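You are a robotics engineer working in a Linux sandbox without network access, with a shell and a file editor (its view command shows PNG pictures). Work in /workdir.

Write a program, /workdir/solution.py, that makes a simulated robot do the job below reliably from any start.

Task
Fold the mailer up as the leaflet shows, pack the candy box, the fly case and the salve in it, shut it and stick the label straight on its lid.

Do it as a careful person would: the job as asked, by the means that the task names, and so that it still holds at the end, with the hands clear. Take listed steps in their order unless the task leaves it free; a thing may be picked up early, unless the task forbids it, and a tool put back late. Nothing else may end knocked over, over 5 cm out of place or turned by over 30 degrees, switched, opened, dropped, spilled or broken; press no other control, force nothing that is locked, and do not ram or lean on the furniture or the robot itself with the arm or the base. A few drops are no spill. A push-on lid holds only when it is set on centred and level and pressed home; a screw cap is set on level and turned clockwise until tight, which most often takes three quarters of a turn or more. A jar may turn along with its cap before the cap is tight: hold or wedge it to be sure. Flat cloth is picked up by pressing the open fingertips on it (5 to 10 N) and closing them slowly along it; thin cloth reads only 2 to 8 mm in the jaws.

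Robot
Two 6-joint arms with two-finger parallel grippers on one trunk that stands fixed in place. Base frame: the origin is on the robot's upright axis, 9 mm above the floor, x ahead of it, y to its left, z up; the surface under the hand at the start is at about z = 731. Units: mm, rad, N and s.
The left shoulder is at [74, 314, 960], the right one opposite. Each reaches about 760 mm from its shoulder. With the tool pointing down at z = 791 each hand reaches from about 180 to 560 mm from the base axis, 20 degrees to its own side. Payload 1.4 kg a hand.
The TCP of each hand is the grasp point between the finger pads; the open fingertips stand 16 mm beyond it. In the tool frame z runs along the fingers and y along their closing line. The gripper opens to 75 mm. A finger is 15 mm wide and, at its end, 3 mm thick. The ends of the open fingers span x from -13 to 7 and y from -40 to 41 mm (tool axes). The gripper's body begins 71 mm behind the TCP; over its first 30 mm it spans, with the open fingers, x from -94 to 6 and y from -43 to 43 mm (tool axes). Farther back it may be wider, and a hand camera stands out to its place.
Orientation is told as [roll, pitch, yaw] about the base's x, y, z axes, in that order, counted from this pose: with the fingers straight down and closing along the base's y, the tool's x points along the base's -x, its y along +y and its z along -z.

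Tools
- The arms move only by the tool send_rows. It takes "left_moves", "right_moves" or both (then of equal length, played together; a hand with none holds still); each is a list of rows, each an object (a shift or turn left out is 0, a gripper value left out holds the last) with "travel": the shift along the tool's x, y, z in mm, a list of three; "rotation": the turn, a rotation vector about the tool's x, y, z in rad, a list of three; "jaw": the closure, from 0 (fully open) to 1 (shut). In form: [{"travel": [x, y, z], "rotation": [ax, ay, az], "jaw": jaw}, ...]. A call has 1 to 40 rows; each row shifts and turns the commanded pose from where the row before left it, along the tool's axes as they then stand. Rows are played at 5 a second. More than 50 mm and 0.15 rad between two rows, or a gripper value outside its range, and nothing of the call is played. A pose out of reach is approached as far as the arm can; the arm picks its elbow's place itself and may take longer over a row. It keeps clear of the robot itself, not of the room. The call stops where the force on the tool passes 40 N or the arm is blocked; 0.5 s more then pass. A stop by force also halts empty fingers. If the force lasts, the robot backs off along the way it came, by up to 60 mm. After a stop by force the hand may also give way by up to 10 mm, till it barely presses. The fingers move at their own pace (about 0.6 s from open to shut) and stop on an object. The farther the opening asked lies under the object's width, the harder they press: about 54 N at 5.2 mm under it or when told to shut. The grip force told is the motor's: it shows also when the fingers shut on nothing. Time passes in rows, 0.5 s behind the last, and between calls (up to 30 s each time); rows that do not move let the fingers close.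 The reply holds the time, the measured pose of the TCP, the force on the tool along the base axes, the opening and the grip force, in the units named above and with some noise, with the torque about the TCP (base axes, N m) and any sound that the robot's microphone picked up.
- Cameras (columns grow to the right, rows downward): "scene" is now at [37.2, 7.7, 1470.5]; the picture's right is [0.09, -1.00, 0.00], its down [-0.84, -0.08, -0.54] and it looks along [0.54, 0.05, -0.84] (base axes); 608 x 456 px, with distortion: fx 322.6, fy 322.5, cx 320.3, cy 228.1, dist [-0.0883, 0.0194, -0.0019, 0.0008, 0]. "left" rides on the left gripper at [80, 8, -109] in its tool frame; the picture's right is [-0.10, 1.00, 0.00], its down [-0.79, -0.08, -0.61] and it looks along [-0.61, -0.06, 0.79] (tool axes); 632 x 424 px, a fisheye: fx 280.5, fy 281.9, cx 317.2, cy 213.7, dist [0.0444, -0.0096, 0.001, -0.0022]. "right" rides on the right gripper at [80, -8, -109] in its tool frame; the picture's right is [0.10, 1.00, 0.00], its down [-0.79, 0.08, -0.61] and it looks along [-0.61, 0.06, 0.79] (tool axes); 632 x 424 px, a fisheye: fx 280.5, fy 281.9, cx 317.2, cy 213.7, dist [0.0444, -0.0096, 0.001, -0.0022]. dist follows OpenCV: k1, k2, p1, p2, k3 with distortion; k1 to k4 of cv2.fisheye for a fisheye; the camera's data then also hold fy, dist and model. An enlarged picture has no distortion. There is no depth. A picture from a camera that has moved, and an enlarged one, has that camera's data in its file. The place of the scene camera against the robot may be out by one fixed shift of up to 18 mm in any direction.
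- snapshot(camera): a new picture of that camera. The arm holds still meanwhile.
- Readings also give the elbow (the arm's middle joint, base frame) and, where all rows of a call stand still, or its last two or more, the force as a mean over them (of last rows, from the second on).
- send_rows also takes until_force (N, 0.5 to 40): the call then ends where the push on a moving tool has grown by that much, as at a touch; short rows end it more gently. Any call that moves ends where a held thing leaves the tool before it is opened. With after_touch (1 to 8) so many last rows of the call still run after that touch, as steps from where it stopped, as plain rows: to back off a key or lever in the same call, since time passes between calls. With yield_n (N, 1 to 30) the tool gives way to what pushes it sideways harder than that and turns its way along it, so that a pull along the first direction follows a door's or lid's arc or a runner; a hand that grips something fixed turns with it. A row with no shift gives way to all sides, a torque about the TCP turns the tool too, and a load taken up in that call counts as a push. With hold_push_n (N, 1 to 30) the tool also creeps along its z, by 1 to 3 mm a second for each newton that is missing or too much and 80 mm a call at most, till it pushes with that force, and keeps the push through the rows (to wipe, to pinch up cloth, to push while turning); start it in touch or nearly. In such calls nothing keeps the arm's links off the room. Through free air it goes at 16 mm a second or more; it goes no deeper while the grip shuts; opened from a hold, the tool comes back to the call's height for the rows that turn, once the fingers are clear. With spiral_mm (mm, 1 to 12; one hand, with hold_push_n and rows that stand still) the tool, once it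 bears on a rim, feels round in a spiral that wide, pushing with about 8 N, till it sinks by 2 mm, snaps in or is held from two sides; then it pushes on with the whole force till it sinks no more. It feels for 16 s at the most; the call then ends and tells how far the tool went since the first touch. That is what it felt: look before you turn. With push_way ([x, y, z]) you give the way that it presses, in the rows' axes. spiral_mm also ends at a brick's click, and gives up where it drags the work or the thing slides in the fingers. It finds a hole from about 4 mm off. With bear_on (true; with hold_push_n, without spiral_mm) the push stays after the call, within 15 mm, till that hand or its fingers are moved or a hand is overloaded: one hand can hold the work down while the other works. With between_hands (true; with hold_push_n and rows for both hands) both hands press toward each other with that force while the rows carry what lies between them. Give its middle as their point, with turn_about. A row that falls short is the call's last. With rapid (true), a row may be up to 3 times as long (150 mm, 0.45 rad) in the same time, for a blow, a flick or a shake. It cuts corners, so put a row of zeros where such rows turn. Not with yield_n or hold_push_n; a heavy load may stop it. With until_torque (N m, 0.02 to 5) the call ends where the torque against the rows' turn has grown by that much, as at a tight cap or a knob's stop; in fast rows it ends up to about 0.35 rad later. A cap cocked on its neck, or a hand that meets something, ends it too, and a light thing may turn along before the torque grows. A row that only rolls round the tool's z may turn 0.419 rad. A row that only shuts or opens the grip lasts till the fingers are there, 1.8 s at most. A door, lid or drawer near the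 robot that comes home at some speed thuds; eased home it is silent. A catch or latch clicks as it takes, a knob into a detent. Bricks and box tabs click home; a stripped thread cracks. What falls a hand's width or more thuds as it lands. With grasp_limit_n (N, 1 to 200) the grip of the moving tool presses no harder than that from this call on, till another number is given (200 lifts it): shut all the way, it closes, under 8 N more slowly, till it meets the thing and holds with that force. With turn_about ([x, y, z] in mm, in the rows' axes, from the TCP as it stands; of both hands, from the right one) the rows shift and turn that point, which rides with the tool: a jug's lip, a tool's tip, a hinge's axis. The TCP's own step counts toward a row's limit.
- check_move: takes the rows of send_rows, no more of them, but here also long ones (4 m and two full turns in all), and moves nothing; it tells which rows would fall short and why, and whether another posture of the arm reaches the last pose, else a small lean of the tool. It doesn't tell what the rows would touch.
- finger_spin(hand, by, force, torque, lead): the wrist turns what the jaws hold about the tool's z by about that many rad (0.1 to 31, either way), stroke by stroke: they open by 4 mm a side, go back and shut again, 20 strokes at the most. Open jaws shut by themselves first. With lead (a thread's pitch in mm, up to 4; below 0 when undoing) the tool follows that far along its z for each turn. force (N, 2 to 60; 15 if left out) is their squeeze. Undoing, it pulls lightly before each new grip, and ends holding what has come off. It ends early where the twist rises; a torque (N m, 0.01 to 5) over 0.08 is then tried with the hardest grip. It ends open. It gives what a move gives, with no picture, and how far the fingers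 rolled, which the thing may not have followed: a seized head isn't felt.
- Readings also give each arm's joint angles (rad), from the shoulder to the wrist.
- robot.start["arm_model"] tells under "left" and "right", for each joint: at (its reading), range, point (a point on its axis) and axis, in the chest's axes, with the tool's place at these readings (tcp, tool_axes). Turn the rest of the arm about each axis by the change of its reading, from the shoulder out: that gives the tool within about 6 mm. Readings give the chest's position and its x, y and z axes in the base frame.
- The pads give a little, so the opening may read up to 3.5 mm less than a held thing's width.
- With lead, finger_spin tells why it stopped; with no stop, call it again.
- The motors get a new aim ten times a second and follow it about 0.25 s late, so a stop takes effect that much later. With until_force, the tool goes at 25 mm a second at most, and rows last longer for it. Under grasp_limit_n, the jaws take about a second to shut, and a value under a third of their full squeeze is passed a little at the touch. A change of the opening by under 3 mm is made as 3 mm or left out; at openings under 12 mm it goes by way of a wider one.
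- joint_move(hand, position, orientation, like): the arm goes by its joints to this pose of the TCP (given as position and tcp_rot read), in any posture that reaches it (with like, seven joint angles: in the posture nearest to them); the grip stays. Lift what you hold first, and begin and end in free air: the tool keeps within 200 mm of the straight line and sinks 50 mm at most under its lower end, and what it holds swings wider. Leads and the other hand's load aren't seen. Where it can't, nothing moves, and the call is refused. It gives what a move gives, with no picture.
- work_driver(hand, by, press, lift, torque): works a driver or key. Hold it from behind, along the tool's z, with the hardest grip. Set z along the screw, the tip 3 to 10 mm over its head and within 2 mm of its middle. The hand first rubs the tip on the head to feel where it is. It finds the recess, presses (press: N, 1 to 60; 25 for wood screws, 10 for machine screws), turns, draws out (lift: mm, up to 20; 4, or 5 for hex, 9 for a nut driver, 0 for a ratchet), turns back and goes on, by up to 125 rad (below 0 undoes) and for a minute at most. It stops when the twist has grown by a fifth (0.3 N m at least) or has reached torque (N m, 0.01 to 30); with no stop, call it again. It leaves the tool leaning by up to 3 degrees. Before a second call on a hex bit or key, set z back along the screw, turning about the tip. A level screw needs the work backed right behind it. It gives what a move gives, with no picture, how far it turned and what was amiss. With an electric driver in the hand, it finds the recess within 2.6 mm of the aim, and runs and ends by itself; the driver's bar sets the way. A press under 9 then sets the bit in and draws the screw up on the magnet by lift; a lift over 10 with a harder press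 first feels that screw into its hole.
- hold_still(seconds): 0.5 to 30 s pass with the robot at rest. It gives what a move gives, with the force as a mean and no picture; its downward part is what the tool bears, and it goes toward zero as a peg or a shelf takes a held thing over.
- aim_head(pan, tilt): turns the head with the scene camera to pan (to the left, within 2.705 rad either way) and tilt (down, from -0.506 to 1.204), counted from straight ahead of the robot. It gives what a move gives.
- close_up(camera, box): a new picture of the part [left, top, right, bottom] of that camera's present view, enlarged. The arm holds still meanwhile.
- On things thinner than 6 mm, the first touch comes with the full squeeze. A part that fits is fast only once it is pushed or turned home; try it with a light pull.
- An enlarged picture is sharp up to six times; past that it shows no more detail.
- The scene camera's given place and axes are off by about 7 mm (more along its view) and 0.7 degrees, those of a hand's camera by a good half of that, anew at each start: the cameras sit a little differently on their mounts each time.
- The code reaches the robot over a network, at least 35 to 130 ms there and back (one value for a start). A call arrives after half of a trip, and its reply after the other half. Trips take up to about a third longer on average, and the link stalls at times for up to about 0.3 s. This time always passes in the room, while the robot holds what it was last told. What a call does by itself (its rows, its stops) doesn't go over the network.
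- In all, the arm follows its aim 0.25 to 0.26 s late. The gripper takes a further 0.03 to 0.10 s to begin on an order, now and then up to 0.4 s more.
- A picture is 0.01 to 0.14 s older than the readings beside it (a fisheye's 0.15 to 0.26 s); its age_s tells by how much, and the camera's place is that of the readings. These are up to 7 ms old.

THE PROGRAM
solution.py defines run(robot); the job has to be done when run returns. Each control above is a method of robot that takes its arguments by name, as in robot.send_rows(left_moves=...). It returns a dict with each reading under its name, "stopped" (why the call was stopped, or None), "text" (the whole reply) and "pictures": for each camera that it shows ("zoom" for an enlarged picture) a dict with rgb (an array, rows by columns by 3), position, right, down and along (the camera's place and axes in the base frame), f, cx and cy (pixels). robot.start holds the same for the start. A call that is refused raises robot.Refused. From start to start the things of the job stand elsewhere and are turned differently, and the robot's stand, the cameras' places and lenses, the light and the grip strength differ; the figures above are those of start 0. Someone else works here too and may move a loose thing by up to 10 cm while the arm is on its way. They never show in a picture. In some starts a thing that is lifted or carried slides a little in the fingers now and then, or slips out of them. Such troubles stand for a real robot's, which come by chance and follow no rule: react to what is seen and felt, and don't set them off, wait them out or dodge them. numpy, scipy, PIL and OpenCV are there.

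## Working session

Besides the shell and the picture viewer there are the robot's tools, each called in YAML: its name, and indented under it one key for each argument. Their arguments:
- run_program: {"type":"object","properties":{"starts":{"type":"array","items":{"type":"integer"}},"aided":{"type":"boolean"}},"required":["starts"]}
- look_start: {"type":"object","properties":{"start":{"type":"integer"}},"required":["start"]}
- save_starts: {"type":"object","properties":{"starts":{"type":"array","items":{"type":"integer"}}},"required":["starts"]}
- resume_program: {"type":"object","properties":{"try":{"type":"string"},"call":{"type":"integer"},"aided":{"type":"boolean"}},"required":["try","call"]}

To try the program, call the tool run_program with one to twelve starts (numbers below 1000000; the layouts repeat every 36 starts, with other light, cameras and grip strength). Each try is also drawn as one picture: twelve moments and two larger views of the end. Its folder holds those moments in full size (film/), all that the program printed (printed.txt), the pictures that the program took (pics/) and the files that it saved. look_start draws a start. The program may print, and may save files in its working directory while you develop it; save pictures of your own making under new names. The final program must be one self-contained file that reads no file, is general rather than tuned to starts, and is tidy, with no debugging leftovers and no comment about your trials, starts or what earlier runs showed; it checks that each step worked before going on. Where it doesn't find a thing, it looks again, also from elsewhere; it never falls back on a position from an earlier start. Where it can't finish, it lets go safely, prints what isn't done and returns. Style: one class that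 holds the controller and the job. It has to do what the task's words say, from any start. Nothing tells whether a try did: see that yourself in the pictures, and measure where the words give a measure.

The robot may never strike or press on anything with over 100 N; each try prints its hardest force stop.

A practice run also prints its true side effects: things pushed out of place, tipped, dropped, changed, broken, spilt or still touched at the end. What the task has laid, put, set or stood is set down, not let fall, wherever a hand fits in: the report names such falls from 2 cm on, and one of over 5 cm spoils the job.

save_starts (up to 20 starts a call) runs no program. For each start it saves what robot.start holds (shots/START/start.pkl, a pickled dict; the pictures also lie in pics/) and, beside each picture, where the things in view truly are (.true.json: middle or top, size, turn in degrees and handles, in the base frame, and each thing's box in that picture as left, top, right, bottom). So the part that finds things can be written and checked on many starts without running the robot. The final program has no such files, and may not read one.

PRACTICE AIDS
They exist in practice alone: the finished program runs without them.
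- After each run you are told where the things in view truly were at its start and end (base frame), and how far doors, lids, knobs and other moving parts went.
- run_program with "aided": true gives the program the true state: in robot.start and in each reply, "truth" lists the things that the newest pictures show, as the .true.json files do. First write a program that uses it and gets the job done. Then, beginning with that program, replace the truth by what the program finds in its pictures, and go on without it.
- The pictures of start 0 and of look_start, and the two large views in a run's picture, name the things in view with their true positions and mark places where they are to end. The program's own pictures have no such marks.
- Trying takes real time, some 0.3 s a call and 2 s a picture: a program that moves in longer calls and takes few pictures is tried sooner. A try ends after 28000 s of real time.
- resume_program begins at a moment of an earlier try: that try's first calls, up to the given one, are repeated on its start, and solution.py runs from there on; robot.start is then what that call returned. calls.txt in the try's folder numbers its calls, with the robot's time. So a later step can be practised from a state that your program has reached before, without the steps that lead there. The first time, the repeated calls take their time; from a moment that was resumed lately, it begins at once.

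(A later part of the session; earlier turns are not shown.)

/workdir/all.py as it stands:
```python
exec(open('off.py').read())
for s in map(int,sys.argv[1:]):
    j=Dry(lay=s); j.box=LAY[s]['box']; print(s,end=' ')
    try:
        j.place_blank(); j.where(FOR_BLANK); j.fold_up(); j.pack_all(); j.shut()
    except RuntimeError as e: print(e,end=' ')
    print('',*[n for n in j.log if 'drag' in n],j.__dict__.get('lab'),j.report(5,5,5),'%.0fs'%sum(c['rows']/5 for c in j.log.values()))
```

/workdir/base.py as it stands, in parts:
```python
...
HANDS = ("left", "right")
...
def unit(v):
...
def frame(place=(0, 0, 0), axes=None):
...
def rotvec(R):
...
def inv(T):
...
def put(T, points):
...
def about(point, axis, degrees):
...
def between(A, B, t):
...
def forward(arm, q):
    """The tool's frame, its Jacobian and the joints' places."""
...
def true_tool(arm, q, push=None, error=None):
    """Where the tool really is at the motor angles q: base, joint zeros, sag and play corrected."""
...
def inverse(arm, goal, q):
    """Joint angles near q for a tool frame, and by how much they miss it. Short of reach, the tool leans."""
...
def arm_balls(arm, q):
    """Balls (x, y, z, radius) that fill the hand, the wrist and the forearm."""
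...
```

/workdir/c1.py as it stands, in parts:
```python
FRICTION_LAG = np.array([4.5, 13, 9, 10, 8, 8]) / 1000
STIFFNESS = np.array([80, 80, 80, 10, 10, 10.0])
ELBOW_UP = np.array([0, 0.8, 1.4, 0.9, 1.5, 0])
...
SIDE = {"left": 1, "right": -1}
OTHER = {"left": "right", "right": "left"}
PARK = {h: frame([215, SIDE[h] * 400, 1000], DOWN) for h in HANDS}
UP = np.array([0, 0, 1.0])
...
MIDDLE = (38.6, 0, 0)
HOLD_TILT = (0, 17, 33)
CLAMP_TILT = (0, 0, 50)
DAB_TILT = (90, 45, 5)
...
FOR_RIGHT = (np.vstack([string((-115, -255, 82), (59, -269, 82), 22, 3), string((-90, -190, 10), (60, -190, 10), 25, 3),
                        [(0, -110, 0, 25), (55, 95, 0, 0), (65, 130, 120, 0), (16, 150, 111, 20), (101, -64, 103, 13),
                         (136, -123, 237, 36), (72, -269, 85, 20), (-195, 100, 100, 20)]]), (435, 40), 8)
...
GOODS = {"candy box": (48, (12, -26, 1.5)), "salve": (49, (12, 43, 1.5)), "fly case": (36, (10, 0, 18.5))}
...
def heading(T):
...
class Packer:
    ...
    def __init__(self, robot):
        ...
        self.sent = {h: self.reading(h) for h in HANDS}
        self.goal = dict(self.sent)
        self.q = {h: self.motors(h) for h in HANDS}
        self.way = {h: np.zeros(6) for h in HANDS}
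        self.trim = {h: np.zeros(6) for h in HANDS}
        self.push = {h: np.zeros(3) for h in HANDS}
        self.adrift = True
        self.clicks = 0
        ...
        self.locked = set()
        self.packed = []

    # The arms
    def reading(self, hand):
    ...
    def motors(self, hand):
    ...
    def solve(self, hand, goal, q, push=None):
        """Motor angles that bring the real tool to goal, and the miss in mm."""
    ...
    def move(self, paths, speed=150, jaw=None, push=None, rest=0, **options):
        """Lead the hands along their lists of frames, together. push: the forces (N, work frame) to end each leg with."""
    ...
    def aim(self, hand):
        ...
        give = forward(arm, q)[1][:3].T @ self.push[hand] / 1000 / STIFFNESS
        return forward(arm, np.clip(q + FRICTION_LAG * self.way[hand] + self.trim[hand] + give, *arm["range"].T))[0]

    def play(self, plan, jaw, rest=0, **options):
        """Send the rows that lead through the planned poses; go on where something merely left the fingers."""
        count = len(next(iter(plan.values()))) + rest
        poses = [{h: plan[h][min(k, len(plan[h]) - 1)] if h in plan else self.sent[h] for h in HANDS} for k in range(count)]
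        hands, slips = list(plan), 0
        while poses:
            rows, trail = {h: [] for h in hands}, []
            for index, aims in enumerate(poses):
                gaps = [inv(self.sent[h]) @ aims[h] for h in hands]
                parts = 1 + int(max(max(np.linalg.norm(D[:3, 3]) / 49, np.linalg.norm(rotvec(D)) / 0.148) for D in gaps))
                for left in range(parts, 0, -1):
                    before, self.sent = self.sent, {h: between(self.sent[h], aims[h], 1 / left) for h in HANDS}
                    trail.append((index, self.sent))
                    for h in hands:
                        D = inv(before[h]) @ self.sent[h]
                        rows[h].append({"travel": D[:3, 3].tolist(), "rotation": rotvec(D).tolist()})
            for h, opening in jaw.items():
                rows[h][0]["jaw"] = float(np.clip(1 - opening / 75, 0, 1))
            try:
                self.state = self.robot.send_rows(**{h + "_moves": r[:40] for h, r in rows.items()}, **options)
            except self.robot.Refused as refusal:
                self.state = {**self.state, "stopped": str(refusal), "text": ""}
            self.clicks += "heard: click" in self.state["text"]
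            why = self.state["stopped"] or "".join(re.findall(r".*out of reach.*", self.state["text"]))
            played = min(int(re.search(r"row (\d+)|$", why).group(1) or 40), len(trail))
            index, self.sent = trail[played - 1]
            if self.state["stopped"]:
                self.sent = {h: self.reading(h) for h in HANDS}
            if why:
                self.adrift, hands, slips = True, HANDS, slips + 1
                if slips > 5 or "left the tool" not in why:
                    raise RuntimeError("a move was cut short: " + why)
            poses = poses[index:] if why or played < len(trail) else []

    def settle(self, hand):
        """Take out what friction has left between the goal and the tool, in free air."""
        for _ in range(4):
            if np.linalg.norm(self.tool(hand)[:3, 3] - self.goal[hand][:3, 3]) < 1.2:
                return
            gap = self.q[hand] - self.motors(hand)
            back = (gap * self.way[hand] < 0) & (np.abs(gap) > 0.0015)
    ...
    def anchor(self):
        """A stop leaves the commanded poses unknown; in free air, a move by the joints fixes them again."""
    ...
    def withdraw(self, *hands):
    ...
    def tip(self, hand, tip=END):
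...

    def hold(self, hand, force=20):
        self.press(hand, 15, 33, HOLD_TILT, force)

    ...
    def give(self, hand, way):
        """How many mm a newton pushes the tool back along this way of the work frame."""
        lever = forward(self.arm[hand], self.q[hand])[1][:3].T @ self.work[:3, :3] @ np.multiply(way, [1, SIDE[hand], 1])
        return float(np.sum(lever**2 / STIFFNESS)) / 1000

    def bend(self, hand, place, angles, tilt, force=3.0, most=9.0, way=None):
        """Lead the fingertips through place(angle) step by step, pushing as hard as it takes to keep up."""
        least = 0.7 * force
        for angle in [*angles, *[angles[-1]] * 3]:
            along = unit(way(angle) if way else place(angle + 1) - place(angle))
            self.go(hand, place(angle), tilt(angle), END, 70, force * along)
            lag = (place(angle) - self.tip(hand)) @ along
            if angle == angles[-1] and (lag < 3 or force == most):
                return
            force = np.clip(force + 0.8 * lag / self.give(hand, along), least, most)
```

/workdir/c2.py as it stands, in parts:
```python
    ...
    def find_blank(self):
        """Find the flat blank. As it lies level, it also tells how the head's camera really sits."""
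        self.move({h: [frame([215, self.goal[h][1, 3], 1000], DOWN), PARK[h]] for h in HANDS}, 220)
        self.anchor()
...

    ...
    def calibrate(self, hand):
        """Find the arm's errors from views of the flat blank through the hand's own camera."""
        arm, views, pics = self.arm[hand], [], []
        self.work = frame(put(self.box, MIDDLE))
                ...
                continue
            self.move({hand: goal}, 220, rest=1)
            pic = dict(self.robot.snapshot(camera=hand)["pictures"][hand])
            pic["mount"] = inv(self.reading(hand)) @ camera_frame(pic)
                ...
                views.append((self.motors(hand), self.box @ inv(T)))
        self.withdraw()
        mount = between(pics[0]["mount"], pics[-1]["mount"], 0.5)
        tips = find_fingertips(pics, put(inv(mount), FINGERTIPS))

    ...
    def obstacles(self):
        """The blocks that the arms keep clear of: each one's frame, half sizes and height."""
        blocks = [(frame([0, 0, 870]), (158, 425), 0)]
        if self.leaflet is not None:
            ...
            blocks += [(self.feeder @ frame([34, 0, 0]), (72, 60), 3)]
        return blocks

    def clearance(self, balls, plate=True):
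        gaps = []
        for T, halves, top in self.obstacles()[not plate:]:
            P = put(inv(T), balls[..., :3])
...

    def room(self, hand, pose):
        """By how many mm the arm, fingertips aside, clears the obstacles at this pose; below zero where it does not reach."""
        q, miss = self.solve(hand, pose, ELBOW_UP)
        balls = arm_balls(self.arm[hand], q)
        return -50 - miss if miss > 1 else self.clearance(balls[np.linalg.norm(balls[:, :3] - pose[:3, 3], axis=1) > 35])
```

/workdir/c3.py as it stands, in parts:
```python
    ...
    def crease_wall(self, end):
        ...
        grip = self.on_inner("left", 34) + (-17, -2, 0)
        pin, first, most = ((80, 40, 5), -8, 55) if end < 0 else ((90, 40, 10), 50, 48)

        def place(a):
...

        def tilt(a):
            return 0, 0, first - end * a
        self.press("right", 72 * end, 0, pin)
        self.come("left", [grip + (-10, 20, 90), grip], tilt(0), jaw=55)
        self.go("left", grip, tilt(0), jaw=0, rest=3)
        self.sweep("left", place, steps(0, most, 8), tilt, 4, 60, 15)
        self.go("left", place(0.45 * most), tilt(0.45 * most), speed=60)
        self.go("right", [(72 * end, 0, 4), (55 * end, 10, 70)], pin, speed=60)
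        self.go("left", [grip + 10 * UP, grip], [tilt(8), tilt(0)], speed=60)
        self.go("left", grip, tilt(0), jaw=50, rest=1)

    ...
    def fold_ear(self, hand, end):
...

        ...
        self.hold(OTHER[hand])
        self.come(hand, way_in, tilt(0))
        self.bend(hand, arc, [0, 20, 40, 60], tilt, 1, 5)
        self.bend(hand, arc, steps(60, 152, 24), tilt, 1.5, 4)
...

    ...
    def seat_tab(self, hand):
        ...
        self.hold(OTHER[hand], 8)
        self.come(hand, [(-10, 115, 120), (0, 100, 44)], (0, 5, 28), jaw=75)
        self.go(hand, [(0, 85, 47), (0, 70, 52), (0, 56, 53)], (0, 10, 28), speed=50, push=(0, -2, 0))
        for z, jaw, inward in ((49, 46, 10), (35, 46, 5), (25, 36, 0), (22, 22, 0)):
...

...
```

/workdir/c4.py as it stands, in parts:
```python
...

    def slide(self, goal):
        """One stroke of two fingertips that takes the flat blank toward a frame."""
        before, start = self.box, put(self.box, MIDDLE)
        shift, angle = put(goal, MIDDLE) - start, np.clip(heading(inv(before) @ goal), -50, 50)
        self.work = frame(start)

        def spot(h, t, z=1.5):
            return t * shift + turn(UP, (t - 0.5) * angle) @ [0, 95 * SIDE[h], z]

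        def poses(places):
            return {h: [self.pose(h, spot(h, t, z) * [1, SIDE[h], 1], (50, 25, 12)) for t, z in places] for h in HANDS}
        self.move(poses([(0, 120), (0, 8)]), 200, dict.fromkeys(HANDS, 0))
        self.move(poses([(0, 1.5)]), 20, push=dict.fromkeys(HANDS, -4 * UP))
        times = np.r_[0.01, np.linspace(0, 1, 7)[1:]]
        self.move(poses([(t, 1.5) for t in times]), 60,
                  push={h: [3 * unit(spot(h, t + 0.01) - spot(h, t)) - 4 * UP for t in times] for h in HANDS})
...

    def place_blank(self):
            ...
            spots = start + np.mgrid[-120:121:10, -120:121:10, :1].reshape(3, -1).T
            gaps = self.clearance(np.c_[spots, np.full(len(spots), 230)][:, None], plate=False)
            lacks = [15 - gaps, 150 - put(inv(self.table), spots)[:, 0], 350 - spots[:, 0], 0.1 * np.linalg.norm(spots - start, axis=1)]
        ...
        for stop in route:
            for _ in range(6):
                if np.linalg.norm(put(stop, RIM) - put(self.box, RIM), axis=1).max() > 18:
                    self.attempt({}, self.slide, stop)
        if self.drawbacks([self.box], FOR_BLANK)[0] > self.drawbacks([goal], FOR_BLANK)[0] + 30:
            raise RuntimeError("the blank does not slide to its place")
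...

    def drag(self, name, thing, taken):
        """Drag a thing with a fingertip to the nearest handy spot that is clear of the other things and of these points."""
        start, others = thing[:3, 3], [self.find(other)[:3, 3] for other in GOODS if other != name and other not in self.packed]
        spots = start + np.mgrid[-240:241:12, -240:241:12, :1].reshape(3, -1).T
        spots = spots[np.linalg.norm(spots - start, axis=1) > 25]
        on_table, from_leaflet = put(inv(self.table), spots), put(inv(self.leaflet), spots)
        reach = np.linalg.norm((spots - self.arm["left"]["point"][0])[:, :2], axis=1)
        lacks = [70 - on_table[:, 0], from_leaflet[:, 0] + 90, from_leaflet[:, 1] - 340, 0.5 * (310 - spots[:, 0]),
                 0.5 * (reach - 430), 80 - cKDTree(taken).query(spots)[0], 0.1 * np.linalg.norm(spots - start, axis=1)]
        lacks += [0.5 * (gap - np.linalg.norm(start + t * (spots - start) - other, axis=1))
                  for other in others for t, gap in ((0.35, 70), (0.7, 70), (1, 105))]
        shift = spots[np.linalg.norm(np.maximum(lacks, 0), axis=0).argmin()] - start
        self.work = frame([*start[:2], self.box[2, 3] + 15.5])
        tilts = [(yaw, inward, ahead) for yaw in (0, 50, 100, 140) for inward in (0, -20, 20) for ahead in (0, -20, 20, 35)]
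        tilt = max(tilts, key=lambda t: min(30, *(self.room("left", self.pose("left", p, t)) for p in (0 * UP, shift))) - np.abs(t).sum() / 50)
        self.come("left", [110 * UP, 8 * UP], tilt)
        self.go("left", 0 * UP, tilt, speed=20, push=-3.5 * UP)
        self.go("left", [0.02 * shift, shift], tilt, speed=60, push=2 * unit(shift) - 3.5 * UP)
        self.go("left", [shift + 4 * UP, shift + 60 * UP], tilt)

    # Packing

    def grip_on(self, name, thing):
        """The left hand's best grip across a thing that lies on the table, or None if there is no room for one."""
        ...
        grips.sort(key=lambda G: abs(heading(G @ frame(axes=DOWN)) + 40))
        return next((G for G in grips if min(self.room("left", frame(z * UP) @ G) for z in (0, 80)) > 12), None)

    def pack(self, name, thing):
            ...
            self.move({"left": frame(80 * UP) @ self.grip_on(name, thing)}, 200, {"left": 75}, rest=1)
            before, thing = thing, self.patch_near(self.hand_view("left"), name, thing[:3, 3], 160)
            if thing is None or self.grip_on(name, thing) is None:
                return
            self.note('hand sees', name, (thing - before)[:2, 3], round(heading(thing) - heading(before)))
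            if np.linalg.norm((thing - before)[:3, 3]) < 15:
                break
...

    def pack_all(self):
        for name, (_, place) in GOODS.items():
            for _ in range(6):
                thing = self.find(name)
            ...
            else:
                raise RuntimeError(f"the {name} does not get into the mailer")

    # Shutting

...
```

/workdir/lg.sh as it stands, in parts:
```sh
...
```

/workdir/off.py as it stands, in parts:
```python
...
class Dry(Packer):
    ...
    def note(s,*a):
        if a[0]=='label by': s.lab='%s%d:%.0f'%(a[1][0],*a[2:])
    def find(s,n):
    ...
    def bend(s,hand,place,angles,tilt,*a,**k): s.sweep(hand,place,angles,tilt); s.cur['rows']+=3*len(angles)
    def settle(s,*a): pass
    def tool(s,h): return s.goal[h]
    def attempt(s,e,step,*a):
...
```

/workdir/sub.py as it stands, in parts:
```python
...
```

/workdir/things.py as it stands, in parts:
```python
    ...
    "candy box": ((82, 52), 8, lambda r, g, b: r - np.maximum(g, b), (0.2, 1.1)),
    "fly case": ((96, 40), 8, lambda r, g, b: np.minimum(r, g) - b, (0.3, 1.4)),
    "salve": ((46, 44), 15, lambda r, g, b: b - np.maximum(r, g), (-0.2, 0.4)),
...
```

run_program:
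  starts: [0]
  aided: true

```text
start 0: the program ran to its end; ended at 45 s after 503 calls; force stops 0; side effects: none; picture: runs/083_start0/film.png
truly, at the start (base frame, mm): mailer middle [456.0, 27.0, 733.0], turned -88.0 degrees; candy box middle [550.0, 343.0, 740.0], turned -52.0 degrees; mailer inside top [460.0, 27.0, 734.0], turned -88.0 degrees; fly case middle [601.0, 231.0, 740.0], turned 12.0 degrees; salve middle [554.0, 446.0, 740.0], turned 72.0 degrees; label middle [427.0, -286.0, 807.0], turned -68.0 degrees; mailer right front ear middle [381.0, -88.0, 733.0], turned to -0.0 degrees (shut 90.0, open 0.0); mailer front wall middle [376.0, 24.0, 733.0], turned to 0.0 degrees (shut 90.0, open 0.0); mailer right outer wall middle [461.0, -95.0, 733.0], turned to -0.0 degrees (shut 90.0, open 0.0); mailer left front ear middle [373.0, 136.0, 733.0], turned to -0.0 degrees (shut 90.0, open 0.0); mailer right wall top middle [462.0, -128.0, 733.0], turned to -0.0 degrees (shut 90.0, open 0.0); mailer right inner wall middle [463.0, -159.0, 733.0], turned to -0.0 degrees (shut 90.0, open 0.0); mailer left outer wall middle [451.0, 150.0, 733.0], turned to -0.0 degrees (shut 90.0, open 0.0); mailer right back ear middle [539.0, -82.0, 733.0], turned to 0.0 degrees (shut 90.0, open 0.0); label feeder middle [470.0, -269.0, 769.0], turned -68.0 degrees; mailer back wall middle [537.0, 30.0, 733.0], turned to -0.0 degrees (shut 90.0, open 0.0)
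truly, at the end (base frame, mm): mailer middle [456.0, 27.0, 733.0], turned -88.0 degrees; candy box middle [550.0, 343.0, 740.0], turned -52.0 degrees; mailer inside top [460.0, 27.0, 734.0], turned -88.0 degrees; fly case middle [601.0, 231.0, 740.0], turned 12.0 degrees; salve middle [554.0, 446.0, 740.0], turned 72.0 degrees; label middle [427.0, -286.0, 807.0], turned -68.0 degrees; label feeder middle [470.0, -269.0, 769.0], turned -68.0 degrees; mailer left inner wall middle [449.0, 213.0, 733.0], turned to -0.0 degrees (shut 90.0, open 0.0); mailer left front ear middle [373.0, 136.0, 733.0], turned to -0.0 degrees (shut 90.0, open 0.0); mailer left wall top middle [450.0, 182.0, 733.0], turned to -0.0 degrees (shut 90.0, open 0.0); mailer left outer wall middle [451.0, 150.0, 733.0], turned to -0.0 degrees (shut 90.0, open 0.0); mailer right inner wall middle [463.0, -159.0, 733.0], turned to -0.0 degrees (shut 90.0, open 0.0); mailer right front ear middle [381.0, -88.0, 733.0], turned to -0.0 degrees (shut 90.0, open 0.0); mailer right wall top middle [462.0, -128.0, 733.0], turned to -0.0 degrees (shut 90.0, open 0.0)
truly, parts that move: mailer right front ear turns from 90 (shut) to 0 (open) degrees: -0 at the start, -0 to -0 on the way, -0 at the end; mailer front wall turns from 90 (shut) to 0 (open) degrees: 0 at the start, 0 to 0 on the way, 0 at the end; mailer right outer wall turns from 90 (shut) to 0 (open) degrees: -0 at the start, -0 to -0 on the way, -0 at the end; mailer left front ear turns from 90 (shut) to 0 (open) degrees: -0 at the start, -0 to -0 on the way, -0 at the end; mailer right wall top turns from 90 (shut) to 0 (open) degrees: -0 at the start, -0 to -0 on the way, -0 at the end; mailer right inner wall turns from 90 (shut) to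 0 (open) degrees: -0 at the start, -0 to -0 on the way, -0 at the end; mailer left outer wall turns from 90 (shut) to 0 (open) degrees: -0 at the start, -0 to -0 on the way, -0 at the end; mailer right back ear turns from 90 (shut) to 0 (open) degrees: 0 at the start, 0 to 0 on the way, 0 at the end
```

```bash
cd /workdir && head -c 900 runs/083_start0/printed.txt
```

```text
left hand would fall short: row 1, 2, 3, 4, 5, 6, 7, 8, 9, 10, 11, 12, 13, 14, 15, 16, 17, 18, 19, 20, 21, 22, 23, 24, 25, 26, 27, 28, 29, 30, 31, 32, 33, 34, 35, 36, 37, 38, 39 (row 1: joint 6 at its end (1 is at the shoulder); short by 15.0 mm and 0.297 rad; no clear posture reaches the last pose from here)
['stopped', 'text', 'every row is in reach', 'truth', 'pictures']
                                                                                                                                                                                                                                                                                                                                                                                                                                                                                                                                           
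```

```bash
cd /workdir && cat > t.py <<'EOF'
exec(open('off.py').read())
D=pickle.load(open('runs/083_start0/probe.pkl','rb')); j=Dry(); arm=j.arm['left']; R=[]
import collections; C=collections.Counter()
for P,t in D:
    m=re.search(r'\(row (\d+): ([^;(]*)',t)
    if not m: C['ok']+=1; continue
    r=int(m.group(1)); C[m.group(2)+str(r>2)]+=1
    if r>2 and 'meet' in m.group(2):
        q=ELBOW_UP
        for p in P[1:r+1:3]+[P[r]]: q,miss=inverse(arm,p,q)
        b=arm_balls(arm,q); g=j.clearance(b[:,None]); i=g.argmin()
        d=np.linalg.norm(b[:41,:2]-[74,314],axis=1)-b[:41,3]; k=d.argmin()
        R.append((g.min(),P[r][:3,3],i,b[i],d[k],k,b[k],m.group(2)[-10:],q))
print(C); R.sort(key=lambda r:r[0]); print(np.array([r[0] for r in R]).round())
for r in R[-14:]: print('%.0f'%r[0],r[1].round(),r[2],r[3].round(),'sh %.0f'%r[4],r[5],r[6].round(),r[7],r[8][:3])
EOF
OMP_NUM_THREADS=1 python3 t.py
```

```text
Counter({"the arm would meet the robot's bodyTrue": 209, 'joint 4 at its end False': 148, 'ok': 69, 'joint 6 at its end False': 34, 'joint 6 at its end True': 24, 'joint 4 at its end True': 10, 'joint 4, 6 at its end False': 4, 'joint 4, 6 at its end True': 2})
[-19. -18. -18. -17. -16. -16. -16. -15. -14. -14. -13. -13. -12. -11. -11. -11. -11. -11. -11. -11. -11. -10.  -9.  -9.  -9.  -9.  -9.  -9.  -9.  -8.  -8.  -8.  -8.  -7.  -6.  -6.  -6.  -6.  -6.
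  -5.  -5.  -5.  -4.  -4.  -4.  -4.  -4.  -4.  -4.  -4.  -4.  -3.  -3.  -3.  -3.  -3.  -3.  -3.  -3.  -2.  -2.  -2.  -2.  -2.  -2.  -2.  -2.  -2.  -1.  -1.  -0.  -0.   0.   0.   1.   1.   2.   2.
   2.   2.   2.   2.   2.   3.   3.   3.   5.   5.   6.   6.   7.   9.   9.   9.   9.   9.   9.   9.  10.  10.  10.  10.  11.  11.  11.  11.  11.  11.  11.  11.  11.  12.  13.  13.  13.  13.  14.
  14.  14.  14.  14.  14.  14.  14.  14.  14.  14.  14.  15.  15.  15.  15.  15.  15.  15.  15.  15.  15.  15.  15.  16.  16.  16.  16.  16.  16.  16.  17.  17.  17.  17.  17.  17.  17.  17.  18.
  18.  18.  18.  18.  18.  19.  19.  19.  20.  21.  21.  21.  21.  22.  22.  22.  23.  23.  23.  23.  23.  24.  24.  25.  25.  25.  26.  27.  27.  27.  27.  28.  29.  30.  31.  33.  33.  39.  43.
  45.  46.  57.  63.  83.  90.  93.  93.  93.  94.  95.  98. 104. 110.]
45 [201. 156. 900.] 11 [206. 153. 894.   9.] sh 74 10 [ 92. 221. 972.  20.] bot's body [ 0.9 -0.5  2.5]
46 [208. 299. 900.] 18 [203. 286. 901.   9.] sh 62 3 [ 152.  260. 1058.   33.] bot's body [ 0.4 -0.8  2.7]
57 [215. 201. 900.] 11 [219. 197. 894.   9.] sh 34 10 [123. 290. 970.  20.] bot's body [ 0.6 -0.6  2.6]
63 [221. 216. 900.] 11 [226. 215. 893.   9.] sh 48 10 [120. 263. 994.  20.] bot's body [ 0.9 -0.3  2.5]
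83 [242. 253. 900.] 11 [247. 254. 893.   9.] sh 60 10 [122. 249. 983.  20.] bot's body [ 0.3 -0.4  2.5]
90 [255. 290. 900.] 10 [133. 285. 980.  20.] sh 45 10 [133. 285. 980.  20.] bot's body [-0.1 -0.5  2.5]
93 [161. 323. 980.] 11 [161. 320. 972.   9.] sh 39 25 [ 126.  312. 1056.   13.] bot's body [ 0.2 -0.7  2.3]
93 [147. 259. 980.] 11 [150. 258. 972.   9.] sh 33 28 [ 120.  312. 1040.   13.] bot's body [-0.4 -0.6  2.3]
93 [147. 302. 980.] 11 [151. 301. 972.   9.] sh 6 9 [  77.  328. 1092.    8.] bot's body [ 0.5 -0.7  2.3]
94 [167. 308. 980.] 11 [168. 303. 973.   9.] sh 36 25 [ 123.  320. 1051.   13.] bot's body [ 0.  -0.8  2.3]
95 [181. 325. 980.] 11 [180. 323. 972.   9.] sh 40 33 [ 115.  281. 1046.   13.] bot's body [ 0.4 -0.7  2.3]
98 [174. 231. 980.] 11 [179. 227. 974.   9.] sh -9 10 [  66.  306. 1042.   20.] bot's body [ 0.3 -0.8  2.3]
104 [201. 288. 980.] 11 [203. 283. 974.   9.] sh -2 3 [ 104.  305. 1120.   33.] bot's body [-0.1 -1.1  2.5]
110 [208. 256. 980.] 11 [214. 254. 975.   9.] sh -7 10 [  81.  303. 1035.   20.] bot's body [ 0.3 -0.8  2.4]
```

```bash
cd /workdir && cat >> t.py <<'EOF'
B=np.array([arm_balls(arm,r[8]) for r in R])
def gaps(p):
    be=np.stack([B[...,0]-p[0],B[...,1]-p[1],np.maximum(B[...,2]-p[3],p[2]-B[...,2])],-1)
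    g1=np.linalg.norm(np.maximum(be,0),axis=-1)+np.minimum(be.max(-1),0)
    be=np.stack([np.linalg.norm(B[...,:2]-[74,314],axis=-1)-p[4],B[...,2]-p[5]],-1)
    g2=np.linalg.norm(np.maximum(be,0),axis=-1)+np.minimum(be.max(-1),0)
    return np.minimum(g1,g2)-B[...,3]
f=least_squares(lambda p:gaps(p).min(1),[160,470,790,870,50,1060],loss='soft_l1',f_scale=5); g=gaps(f.x)
print('FIT',f.x,np.percentile(f.fun,[0,5,25,50,75,95,100]))
for i in np.unique(g.argmin(1)): v=f.fun[g.argmin(1)==i]; print('FIT',i,len(v),np.percentile(v,[0,50,100]).round())
EOF
OMP_NUM_THREADS=1 python3 t.py | grep FIT | tr '\n' ';'
```

```text
FIT [ 159.8  447.2  816.5  883.8   40.2 1037.5] [-31.8 -20.2  -9.3  -0.1   8.3  15.9  34.3];FIT 1 1 [-5. -5. -5.];FIT 2 6 [-16.  -6.   3.];FIT 3 9 [-19.  -8.  25.];FIT 7 1 [-0. -0. -0.];FIT 8 1 [-16. -16. -16.];FIT 9 1 [-12. -12. -12.];FIT 10 103 [-32.  -6.  34.];FIT 11 14 [-1.  1. 17.];FIT 13 1 [-10. -10. -10.];FIT 25 27 [-9.  9. 21.];FIT 27 2 [-5. -2.  1.];FIT 28 9 [-7.  2. 12.];FIT 29 7 [ 1. 10. 17.];FIT 33 3 [2. 5. 9.];FIT 37 20 [ 2. 13. 18.];FIT 45 2 [ 4.  7. 10.];FIT 46 2 [-10.  -1.   8.];
```

```bash
cd /workdir && cat > t.py <<'EOF'
from sub import *
method('c1.py','play','''
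    def play(self, plan, jaw, rest=0, **options):
        """Send the rows that lead through the planned poses; go on after a slip or a row that falls a little short."""
        count = len(next(iter(plan.values()))) + rest
        poses = [{h: plan[h][min(k, len(plan[h]) - 1)] if h in plan else self.sent[h] for h in HANDS} for k in range(count)]
        hands, breaks = list(plan), 0
        while poses:
            rows, trail = {h: [] for h in hands}, []
            for index, aims in enumerate(poses):
                gaps = [inv(self.sent[h]) @ aims[h] for h in hands]
                parts = 1 + int(max(max(np.linalg.norm(D[:3, 3]) / 49, np.linalg.norm(rotvec(D)) / 0.148) for D in gaps))
                for left in range(parts, 0, -1):
                    before, self.sent = self.sent, {h: between(self.sent[h], aims[h], 1 / left) for h in HANDS}
                    trail.append((index, self.sent))
                    for h in hands:
                        D = inv(before[h]) @ self.sent[h]
                        rows[h].append({"travel": D[:3, 3].tolist(), "rotation": rotvec(D).tolist()})
            for h, opening in jaw.items():
                rows[h][0]["jaw"] = float(np.clip(1 - opening / 75, 0, 1))
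            try:
                self.state = self.robot.send_rows(**{h + "_moves": r[:40] for h, r in rows.items()}, **options)
            except self.robot.Refused as refusal:
                self.state = {**self.state, "stopped": str(refusal), "text": ""}
            self.clicks += "heard: click" in self.state["text"]
            stop = self.state["stopped"] or ""
            why = stop or "".join(re.findall(r".*out of reach.*", self.state["text"]))
            played = min(int(re.search(r"row (\\d+)|$", why).group(1) or 40), len(trail))
            index, self.sent = trail[played - 1]
            if stop:
                self.sent = {h: self.reading(h) for h in HANDS}
            if why:
                self.adrift, hands, breaks = True, HANDS, breaks + 1
                short = int(re.search(r"short by (\\d+)|$", why).group(1) or 99)
                if breaks > 40 or short > 30 and "left the tool" not in stop:
                    self.stay()
                    raise RuntimeError("a move was cut short: " + why)
            poses = poses[index + (not stop):]

    def stay(self):
        """Drop what was planned, and go on from where the arms are."""
        self.q = {h: self.motors(h) for h in HANDS}
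        self.goal = {h: true_tool(self.arm[h], self.q[h]) for h in HANDS}
        self.way, self.trim, self.push = ({h: np.zeros(n) for h in HANDS} for n in (6, 6, 3))
''')
sub('c1.py','''        self.goal = dict(self.sent)
        self.q = {h: self.motors(h) for h in HANDS}
        self.way = {h: np.zeros(6) for h in HANDS}
        self.trim = {h: np.zeros(6) for h in HANDS}
        self.push = {h: np.zeros(3) for h in HANDS}
''','''        self.lag = dict.fromkeys(HANDS, FRICTION_LAG)
        self.stay()
''','q + FRICTION_LAG * self.way','q + self.lag[hand] * self.way','frame([215, SIDE[h] * 400, 1000]','frame([240, SIDE[h] * 400, 1000]',
'HOLD_TILT = (0, 17, 33)\n','''# Small panels, on which a fingertip has the best hold of the flat blank.
SPOTS = np.array([(x, s * y, 0) for x, y in ((-78, 112), (0, 128), (78, 112), (165, 105)) for s in (1, -1)])
SLIDE_TILT = (50, 25, 12)
''','self.press(hand, 15, 33, HOLD_TILT, force)','self.press(hand, -8, 33, (0, 17, 22), force)','def hold(self, hand, force=20)','def hold(self, hand, force=17)',
'''        """How many mm a newton pushes the tool back along this way of the work frame."""
        lever = forward(self.arm[hand], self.q[hand])[1][:3].T @ self.work[:3, :3] @ np.multiply(way, [1, SIDE[hand], 1])
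        return float(np.sum(lever**2 / STIFFNESS)) / 1000
''','''        """How many mm a newton pushes the tool back along this way of the work frame."""
        lever = forward(self.arm[hand], self.q[hand])[1][:3].T @ self.work[:3, :3] @ np.multiply(way, [1, SIDE[hand], 1])
        return float(np.sum(lever**2 / STIFFNESS)) / 1000

    def rub(self, tracks, tilt):
        """Set the fingertips on something that lies on the table, and draw it along their tracks of points."""
        def poses(k, *heights):
            return {h: [self.pose(h, track[k] + z * UP, tilt) for z in heights] for h, track in tracks.items()}
        forces, last = dict.fromkeys(tracks, 3.0), len(next(iter(tracks.values()))) - 1
        self.move(poses(0, 110, 7), 200, dict.fromkeys(tracks, 0))
        self.move(poses(0, 0), 20, push=dict.fromkeys(tracks, -3 * UP))
        for k in [*range(1, last + 1), last]:
            ways = {h: unit(track[k] - track[k - 1] + 1e-6) for h, track in tracks.items()}
            self.move(poses(k, 0), 60, push={h: forces[h] * ways[h] * [1, SIDE[h], 1] - 3 * UP for h in tracks})
            for h, track in tracks.items():
                forces[h] = np.clip(forces[h] + (track[k] - self.tip(h)) @ ways[h] / self.give(h, ways[h]), 0, 7)
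        self.move(poses(last, 4, 60), 150)
''')
method('c4.py','slide','''
    def slide(self, goal):
        """One stroke of two fingertips that takes the flat blank toward a frame."""
        start = put(self.box, MIDDLE)
        shift, angle = put(goal, MIDDLE) - start, np.clip(heading(inv(self.box) @ goal), -45, 45)
        places = [frame(t * shift) @ about(start, UP, t * angle) @ self.box for t in (0, 0.1, 0.4, 0.7, 1)]
        self.work = frame(start + shift / 2 + 1.5 * UP)

        def best_track(hand):
            tracks = np.stack([put(inv(self.work) @ T, SPOTS) for T in places], 1) * [1, SIDE[hand], 1]
            return max((track for track in tracks if track[:, 1].mean() > 60),
                       key=lambda track: track[:, 1].min() + 5 * min(15, *(self.room(hand, self.pose(hand, p, SLIDE_TILT)) for p in track[::4])))
        self.rub({h: best_track(h) for h in HANDS}, SLIDE_TILT)
        self.box = places[-1]
''')
s=open('c4.py').read()
a=s.index('        tilt = max(tilts, key=lambda t: min(30'); b=s.index('\n    # Packing')
s=s[:a]+'''        tilt = max(tilts, key=lambda t: min(30, *(self.room("left", self.pose("left", p, t)) for p in (0 * UP, shift))) - np.abs(t).sum() / 50)
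        self.rub({"left": np.outer([0, 0.1, 0.6, 1], shift)}, tilt)
'''+s[b:]
open('c4.py','w').write(s)
sub('c4.py','''            before, thing = thing, self.patch_near(self.hand_view("left"), name, thing[:3, 3], 160)
            if thing is None or self.grip_on(name, thing) is None:
                return
            self.note('hand sees', name, (thing - before)[:2, 3], round(heading(thing) - heading(before)))
''','''            seen = self.patch_near(self.hand_view("left"), name, thing[:3, 3], 160)
            before, thing = thing, thing if seen is None else seen
            self.note('hand sees', name, seen is not None, (thing - before)[:2, 3], round(heading(thing) - heading(before)))
            if self.grip_on(name, thing) is None:
                return
''','for z in (0, 80)) > 12), None)','for z in (0, 40, 80)) > 18), None)',
'''            for _ in range(6):
                thing = self.find(name)
                if self.grip_on(name, thing) is None:
                    self.attempt({}, self.drag, name, thing, put(self.box, RIM[RIM_PANEL == 0] * 2))''','''            for count in range(1, 9):
                thing = self.find(name)
                if count % 3 == 0 or self.grip_on(name, thing) is None:
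                    self.attempt({}, self.drag, name, thing, put(self.box, RIM[RIM_PANEL == 0] * 2))''')
sub('c2.py','frame([215, self.goal[h][1, 3], 1000]','frame([240, self.goal[h][1, 3], 1000]',
'blocks = [(frame([0, 0, 870]), (158, 425), 0)]','blocks = [(frame([0, 0, 875]), (160, 450), 0)] + [(frame(arm["point"][0] * [1, 1, 0]), (50, 50), 1060) for arm in self.arm.values()]',
'''        return blocks
''','''        if self.packing:
            blocks += [(self.box, (55, 95), 60), (self.box @ frame([54, 0, 0]), (4, 130), 160), (self.box @ frame([54, 0, 0]), (4, 80), 212)]
        return blocks
''','''            self.move({hand: goal}, 220, rest=1)
''','''            with suppress(RuntimeError):
                self.move({hand: goal}, 220, rest=1)
            self.anchor()
            lags.append(self.lag[hand] + (self.q[hand] - self.motors(hand)) * self.way[hand])
''','arm, views, pics = self.arm[hand], [], []','arm, views, pics, lags = self.arm[hand], [], [], []',
'''        self.withdraw()
        mount =''','''        self.lag[hand] = np.median(lags, 0)
        self.note('lag', self.lag[hand] * 1000, np.std(lags, 0) * 1000)
        self.withdraw()
        mount =''','def clearance(self, balls, plate=True)','def clearance(self, balls, robot=True)','self.obstacles()[not plate:]','self.obstacles()[0 if robot else 3:]')
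sub('c4.py','plate=False','robot=False','''    def pack_all(self):
''','''    def pack_all(self):
        self.packing = True
''','''                raise RuntimeError(f"the {name} does not get into the mailer")
''','''                raise RuntimeError(f"the {name} does not get into the mailer")
        self.packing = False
''')
sub('c1.py','        self.packed = []\n','        self.packing, self.packed = False, []\n')
sub('things.py','np.minimum(r, g) - b, (0.3','np.minimum(r, g) - b - np.maximum(r - g - 0.5, 0), (0.3')
sub('c3.py','''        pin, first, most = ((80, 40, 5), -8, 55) if end < 0 else ((90, 40, 10), 50, 48)
''','''        pin, leans, most = ((80, 40, 5), (-8, -15, -22, -29), 55) if end < 0 else ((90, 40, 10), (50, 43, 36, 29), 48)
''','''        def tilt(a):
            return 0, 0, first - end * a
''','''        def tilt(a):
            return 0, 0, first - end * a

        def ease(ahead):
            poses = self.pose("left", grip, (0, 0, ahead)), self.pose("left", place(most) + (25 * end, 0, 0), (0, 0, ahead - end * most))
            return min(20, *(self.room("left", pose) for pose in poses))
        first = max(leans, key=ease)
        self.note('first', first, round(ease(first)))
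''','''        self.come(hand, [(-10, 115, 120), (0, 100, 44)], (0, 5, 28), jaw=75)
''','''        self.come(hand, [(-10, 105, 120), (0, 90, 66), (0, 92, 62), (0, 103, 57), (0, 102, 44)], (0, -3, 28), jaw=75)
''','''        self.come(hand, way_in, tilt(0))
''','''        self.come(hand, way_in, np.add(tilt(0), (0, 0, 0.6 * out * (end > 0))))
''')
sub('off.py',"        if a[0]=='label by'","        if a[0]=='first': print(a[1:],end='')\n        if a[0]=='label by'","    def settle(s,*a): pass","    def settle(s,*a): pass\n    def anchor(s): pass")
EOF
python3 t.py; export OMP_NUM_THREADS=1; time (python3 all.py 0 1 5 7 8 10 12 17 > o1.txt & python3 all.py 18 20 22 26 28 31 33 > o2.txt; wait); cat o1.txt o2.txt
```

```text
0 (436,40,-0|2)(-15, 20)(50, 20)(444,104,8|11)the fly case does not get into the mailer  dragf None packc:o-49 packs:o-49 dragf:o-47 875s
1 (412,-24,6|28)(-29, -2)(50, -6)(420,72,8|6)the salve does not get into the mailer  drags None crease_wall-:o-22 nudge_wallsl:o-4 packc:o-49 drags:o-47 847s
5 (444,24,-0|1)(-8, 20)(50, 20)(412,96,8|9)(412,96,8|8)(412,96,8|9) drags None packc:o-49 packs:o-49 packf:o-34 fold_tuck:o-18 1017s
7 (444,144,6|19)(-15, 13)(50, 10)(428,32,8|3)(428,32,8|4)(428,32,8|3) None lift_back:m17,o-10 bend_back:m12 packc:o-49 packs:o-49 packf:o-34 fold_tuck:o-6 950s
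8 (420,48,6|22)(-29, 6)(50, 20)(412,136,2|15)(428,-16,4|0)(412,136,2|15) dragc None nudge_wallsl:o-3 packc:o-49 packs:o-49 packf:o-34 fold_tuck:o-24 shut_lid:m10 975s
10 (404,-24,0|28)(-29, 5)(50, 20)(420,96,8|9)the candy box does not get into the mailer  dragc None slide:o-4 crease_wall-:m9 nudge_wallsl:o-3 dragc:o-46 830s
12 (428,-48,-12|16)(-8, 16)(50, -51)(436,40,8|1)(436,40,8|4)(436,40,8|1) dragc None slide:o-17 packc:o-49 packs:o-49 packf:o-34 fold_tuck:o-2 1012s
17 (444,-8,0|0)(-8, 20)(50, 20)(436,40,8|1)(436,40,8|4)(436,40,8|1) dragc drags None packc:o-49 packs:o-49 packf:o-34 fold_tuck:o-3 966s
18 (428,-48,-6|11)(-8, 20)(50, -3)(436,40,8|1)the candy box does not get into the mailer  dragc None slide:o-16 dragc:o-45 896s
20 (420,48,6|34)(-29, 5)(50, 20)(412,144,8|15)(428,-8,10|6)(412,144,8|15) dragc drags None slide:o-9 crease_wall-:o4 fold_earl1:o4 nudge_wallsl:o-9 packc:o-49 packs:o-49 packf:o-34 fold_wingr:o1 fold_tuck:o-15 1070s
22 (428,16,6|18)(-8, -7)(50, -26)(428,72,8|5)(428,72,8|6)(428,72,8|5) dragc dragf None slide:o-16 crease_wall-:o-4 crease_wall1:o-11 nudge_wallsl:o-1 packc:o-49 packs:o-49 packf:o-34 fold_tuck:o-7 1045s
26 (380,112,-6|30)(-29, 0)(50, 20)(412,224,14|29)(412,80,4|5)(412,224,14|29) drags None crease_wall1:o1 lift_back:o5 raise_innerr:m34 crease_topr:m5 packc:o-49 packs:o-49 packf:o-34 fold_wingr:o-11 shut_lid:m12 988s
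28 (420,80,6|20)(-29, -2)(50, 4)(420,160,8|18)(428,16,4|0)(420,160,8|18) dragc None slide:m7,o-17 crease_wall-:o-16 crease_wall1:o3 packc:o-49 packs:o-49 packf:o-34 fold_wingr:o5 fold_tuck:o-7 shut_lid:m7 1033s
31 (380,-48,-12|26)(-22, 12)(50, 20)(436,40,8|1)(436,40,8|4)(436,40,8|1) dragc drags None slide:o2 packc:o-49 packs:o-49 packf:o-34 fold_tuck:o-3 964s
33 (444,8,6|34)(-8, 6)(43, 7)(412,88,-4|15)(412,-16,4|4)(412,88,-4|15) dragc dragf None raise_innerl:o-14 crease_wall1:o1 lift_back:o-24 fold_earl1:o4 nudge_wallsl:o-15 packc:o-49 packs:o-49 packf:o-34 fold_tuck:m9,o-43 shut_lid:m9 1004s
real	1m17.054s
user	2m26.071s
sys	0m0.754s
```

```bash
cd /workdir && cat > t.py <<'EOF'
from sub import *
method('c4.py','drag','''
    def drag(self, name, thing, taken):
        """Drag a thing with a fingertip to the nearest handy spot that is clear of the other things and of these points."""
        start, others = thing[:3, 3], [self.find(other)[:3, 3] for other in GOODS if other != name and other not in self.packed]
        shifts = np.mgrid[-240:241:20, -240:241:20, :1].reshape(3, -1).T
        shifts = shifts[np.linalg.norm(shifts, axis=1) > 25]
        spots, way = start + shifts, start + np.array([0.35, 0.7, 1])[:, None] * shifts[:, None]
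        on_table, from_leaflet = put(inv(self.table), spots), put(inv(self.leaflet), spots)
        lacks = [70 - on_table[:, 0], from_leaflet[:, 1] - 340, 0.3 * (310 - spots[:, 0]), 80 - cKDTree(taken).query(spots)[0],
                 55 - self.clearance(np.dstack([way, 0 * way[..., 0]]), robot=False), 0.1 * np.linalg.norm(shifts, axis=1)]
        lacks += [0.5 * ((70, 70, 105) - np.linalg.norm(way - other, axis=2)).max(1) for other in others]
        shifts = shifts[np.linalg.norm(np.maximum(lacks, 0), axis=0).argsort()[:30]]
        shift = next((s for s in shifts if self.grip_on(name, frame(s) @ thing, 28) is not None), shifts[0])
        self.work = frame([*start[:2], self.box[2, 3] + 15.5])
        tilts = [(yaw, inward, ahead) for yaw in (0, 50, 100, 140) for inward in (0, -20, 20) for ahead in (0, -20, 20, 35)]
        tilt = max(tilts, key=lambda t: min(30, *(self.room("left", self.pose("left", p, t)) for p in (0 * UP, shift))) - np.abs(t).sum() / 50)
        self.note('drag', name, start[:2], shift[:2], tilt)
        self.rub({"left": np.outer([0, 0.1, 0.6, 1], shift)}, tilt)
''')
sub('c4.py','def grip_on(self, name, thing):','def grip_on(self, name, thing, margin=15):','> 18), None)','> margin), None)','RIM[RIM_PANEL == 0] * 2','RIM[RIM_PANEL == 0]')
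sub('off.py',"if a[0]=='first': print(a[1:],end='')","if a[0]=='drag': print(a[1][0],a[2].round(),a[3],end='')","-68*UP","-60*UP")
sub('c2.py',"        q, miss = self.solve(hand, pose, ELBOW_UP)\n","        q, miss = self.solve(hand, pose, ELBOW_UP)\n")
EOF
python3 t.py; cat > t2.py <<'EOF'
exec(open('off.py').read())
for s in map(int,sys.argv[1:]):
    j=Dry(lay=s); j.box=LAY[s]['box']; print(s,end=' '); t=time.time()
    try:
        j.place_blank(); j.box=j.best_place(FOR_RIGHT); print(' | ',end=''); j.pack_all()
    except RuntimeError as e: print(e,end=' ')
    j.log={k:v for k,v in j.log.items() if 'pack' not in k}; print('',j.report(5,5,0),'%.0fs'%(time.time()-t))
for p,l in (((415,84,-3),29),((411,36,2),18)):
    j=Dry(*p,l); j.folds.update(back=90); j.attempt({},j.fold_tuck); print(j.report())
EOF
export OMP_NUM_THREADS=1; (python3 t2.py $(seq 0 17) > o1.txt & python3 t2.py $(seq 18 35) > o2.txt; wait); cat o1.txt o2.txt | sed -e 's/\. / /g' -e 's/\.\]/]/g' -e 's/  */ /g' -e 's/\[ /[/g'
```

```text
0 | f [601 231] [-20 -20]f [581 211] [-20 20]f [561 231] [0 80] 7s
1 | s [405 266] [-40 0]f [405 400] [-40 0] 3s
2 f [444 262] [-60 80] | 2s
3 | 1s
4 | c [530 332] [-40 20] 2s
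5 s [400 273] [-20 40] | 3s
6 s [618 113] [-60 220]f [500 245] [-20 20] | c [623 238] [20 -20]c [643 218] [20 20]c [663 238] [-20 20]c [643 258] [20 20]c [663 278] [-20 -20]c [643 258] [20 20]c [663 278] [-20 -20]c [643 258] [20 20]the candy box does not get into the mailer 12s
7 | 1s
8 | c [226 449] [60 80] 2s
9 | 1s
10 | c [415 274] [-40 20]f [414 445] [-40 0] slide:o-4 2s
11 c [409 145] [100 100] | c [509 245] [20 -20]c [529 225] [20 -20]c [549 205] [20 -20]c [569 185] [-20 20]c [549 205] [20 -20]c [569 185] [-20 20]c [549 205] [20 -20]c [569 185] [-20 20]the candy box does not get into the mailer 10s
12 | c [579 344] [-20 20] slide:o-17 3s
13 | c [485 464] [-20 -40] 2s
14 | c [472 299] [-40 40]f [440 457] [-40 0] 2s
15 f [387 235] [0 100] | 2s
16 c [424 178] [20 80]f [552 206] [0 40] | c [444 258] [-20 20] 3s
17 c [456 235] [0 60]s [362 114] [200 100] | 2s
fold_tuck:m9,o-42
fold_tuck:m6,o-37
18 | c [462 242] [40 0] slide:o-16 5s
19 s [482 156] [40 180] | 2s
20 c [382 320] [-60 160] | s [212 439] [80 60] slide:o-9 4s
21 s [400 233] [60 180] | 2s
22 | c [479 310] [-60 20]f [453 425] [-40 0] slide:o-16 4s
23 c [525 254] [-60 40] | 2s
24 f [572 164] [-40 40] | slide:o-8 3s
25 s [386 269] [-20 20] | c [541 368] [-40 0] 2s
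26 | s [197 473] [100 -80] 2s
27 c [559 110] [-20 80]s [420 158] [20 80]f [350 54] [40 240] | c [539 190] [20 80] 4s
28 c [338 345] [-20 20] | slide:m7,o-17 3s
29 f [482 298] [0 40] | 2s
30 c [474 203] [-40 60] | c [434 263] [-40 40]f [490 342] [-40 0] 3s
31 c [496 157] [-80 80]s [376 140] [-40 80] | 3s
32 s [510 342] [-20 40] | c [563 441] [-20 40] 3s
33 | c [213 401] [80 20]f [383 340] [-20 -20] 2s
34 s [486 297] [-80 100] | c [538 513] [-40 0] 3s
35 | c [484 330] [-20 20] 2s
fold_tuck:m9,o-42
fold_tuck:m6,o-37
```

```bash
cd /workdir && cat > t.py <<'EOF'
from sub import *
sub('c4.py','.argsort()[:30]]','.argsort()[:200]]','0.3 * (310 - spots[:, 0]), 80','0.3 * (np.abs(spots[:, 0] - 400) - 90), 80',
'if min(self.room("left", frame(z * UP) @ G) for z in (0, 40, 80)) > margin)','if all(self.room("left", frame(z * UP) @ G) > margin for z in (0, 80, 40)))')
EOF
python3 t.py; sed -i '/^for p,l/,$d' t2.py; export OMP_NUM_THREADS=1; (python3 t2.py 0 6 > o1.txt & python3 t2.py 11 18 27 > o2.txt; wait); cat o1.txt o2.txt | sed -e 's/\. / /g' -e 's/\.\]/]/g' -e 's/  */ /g' -e 's/\[ /[/g'; python3 mk.py
```

```text
0 | f [601 231] [-100 100] 2s
6 s [618 113] [-100 220]f [500 245] [-20 20] | c [623 238] [-60 0] 3s
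11 c [409 145] [100 100] | c [509 245] [-20 140] 2s
18 | c [462 242] [40 0] slide:o-16 5s
27 c [559 110] [-60 120]s [420 158] [-20 100]f [350 54] [180 100]f [530 154] [0 140] | c [499 230] [-60 120] 3s
```

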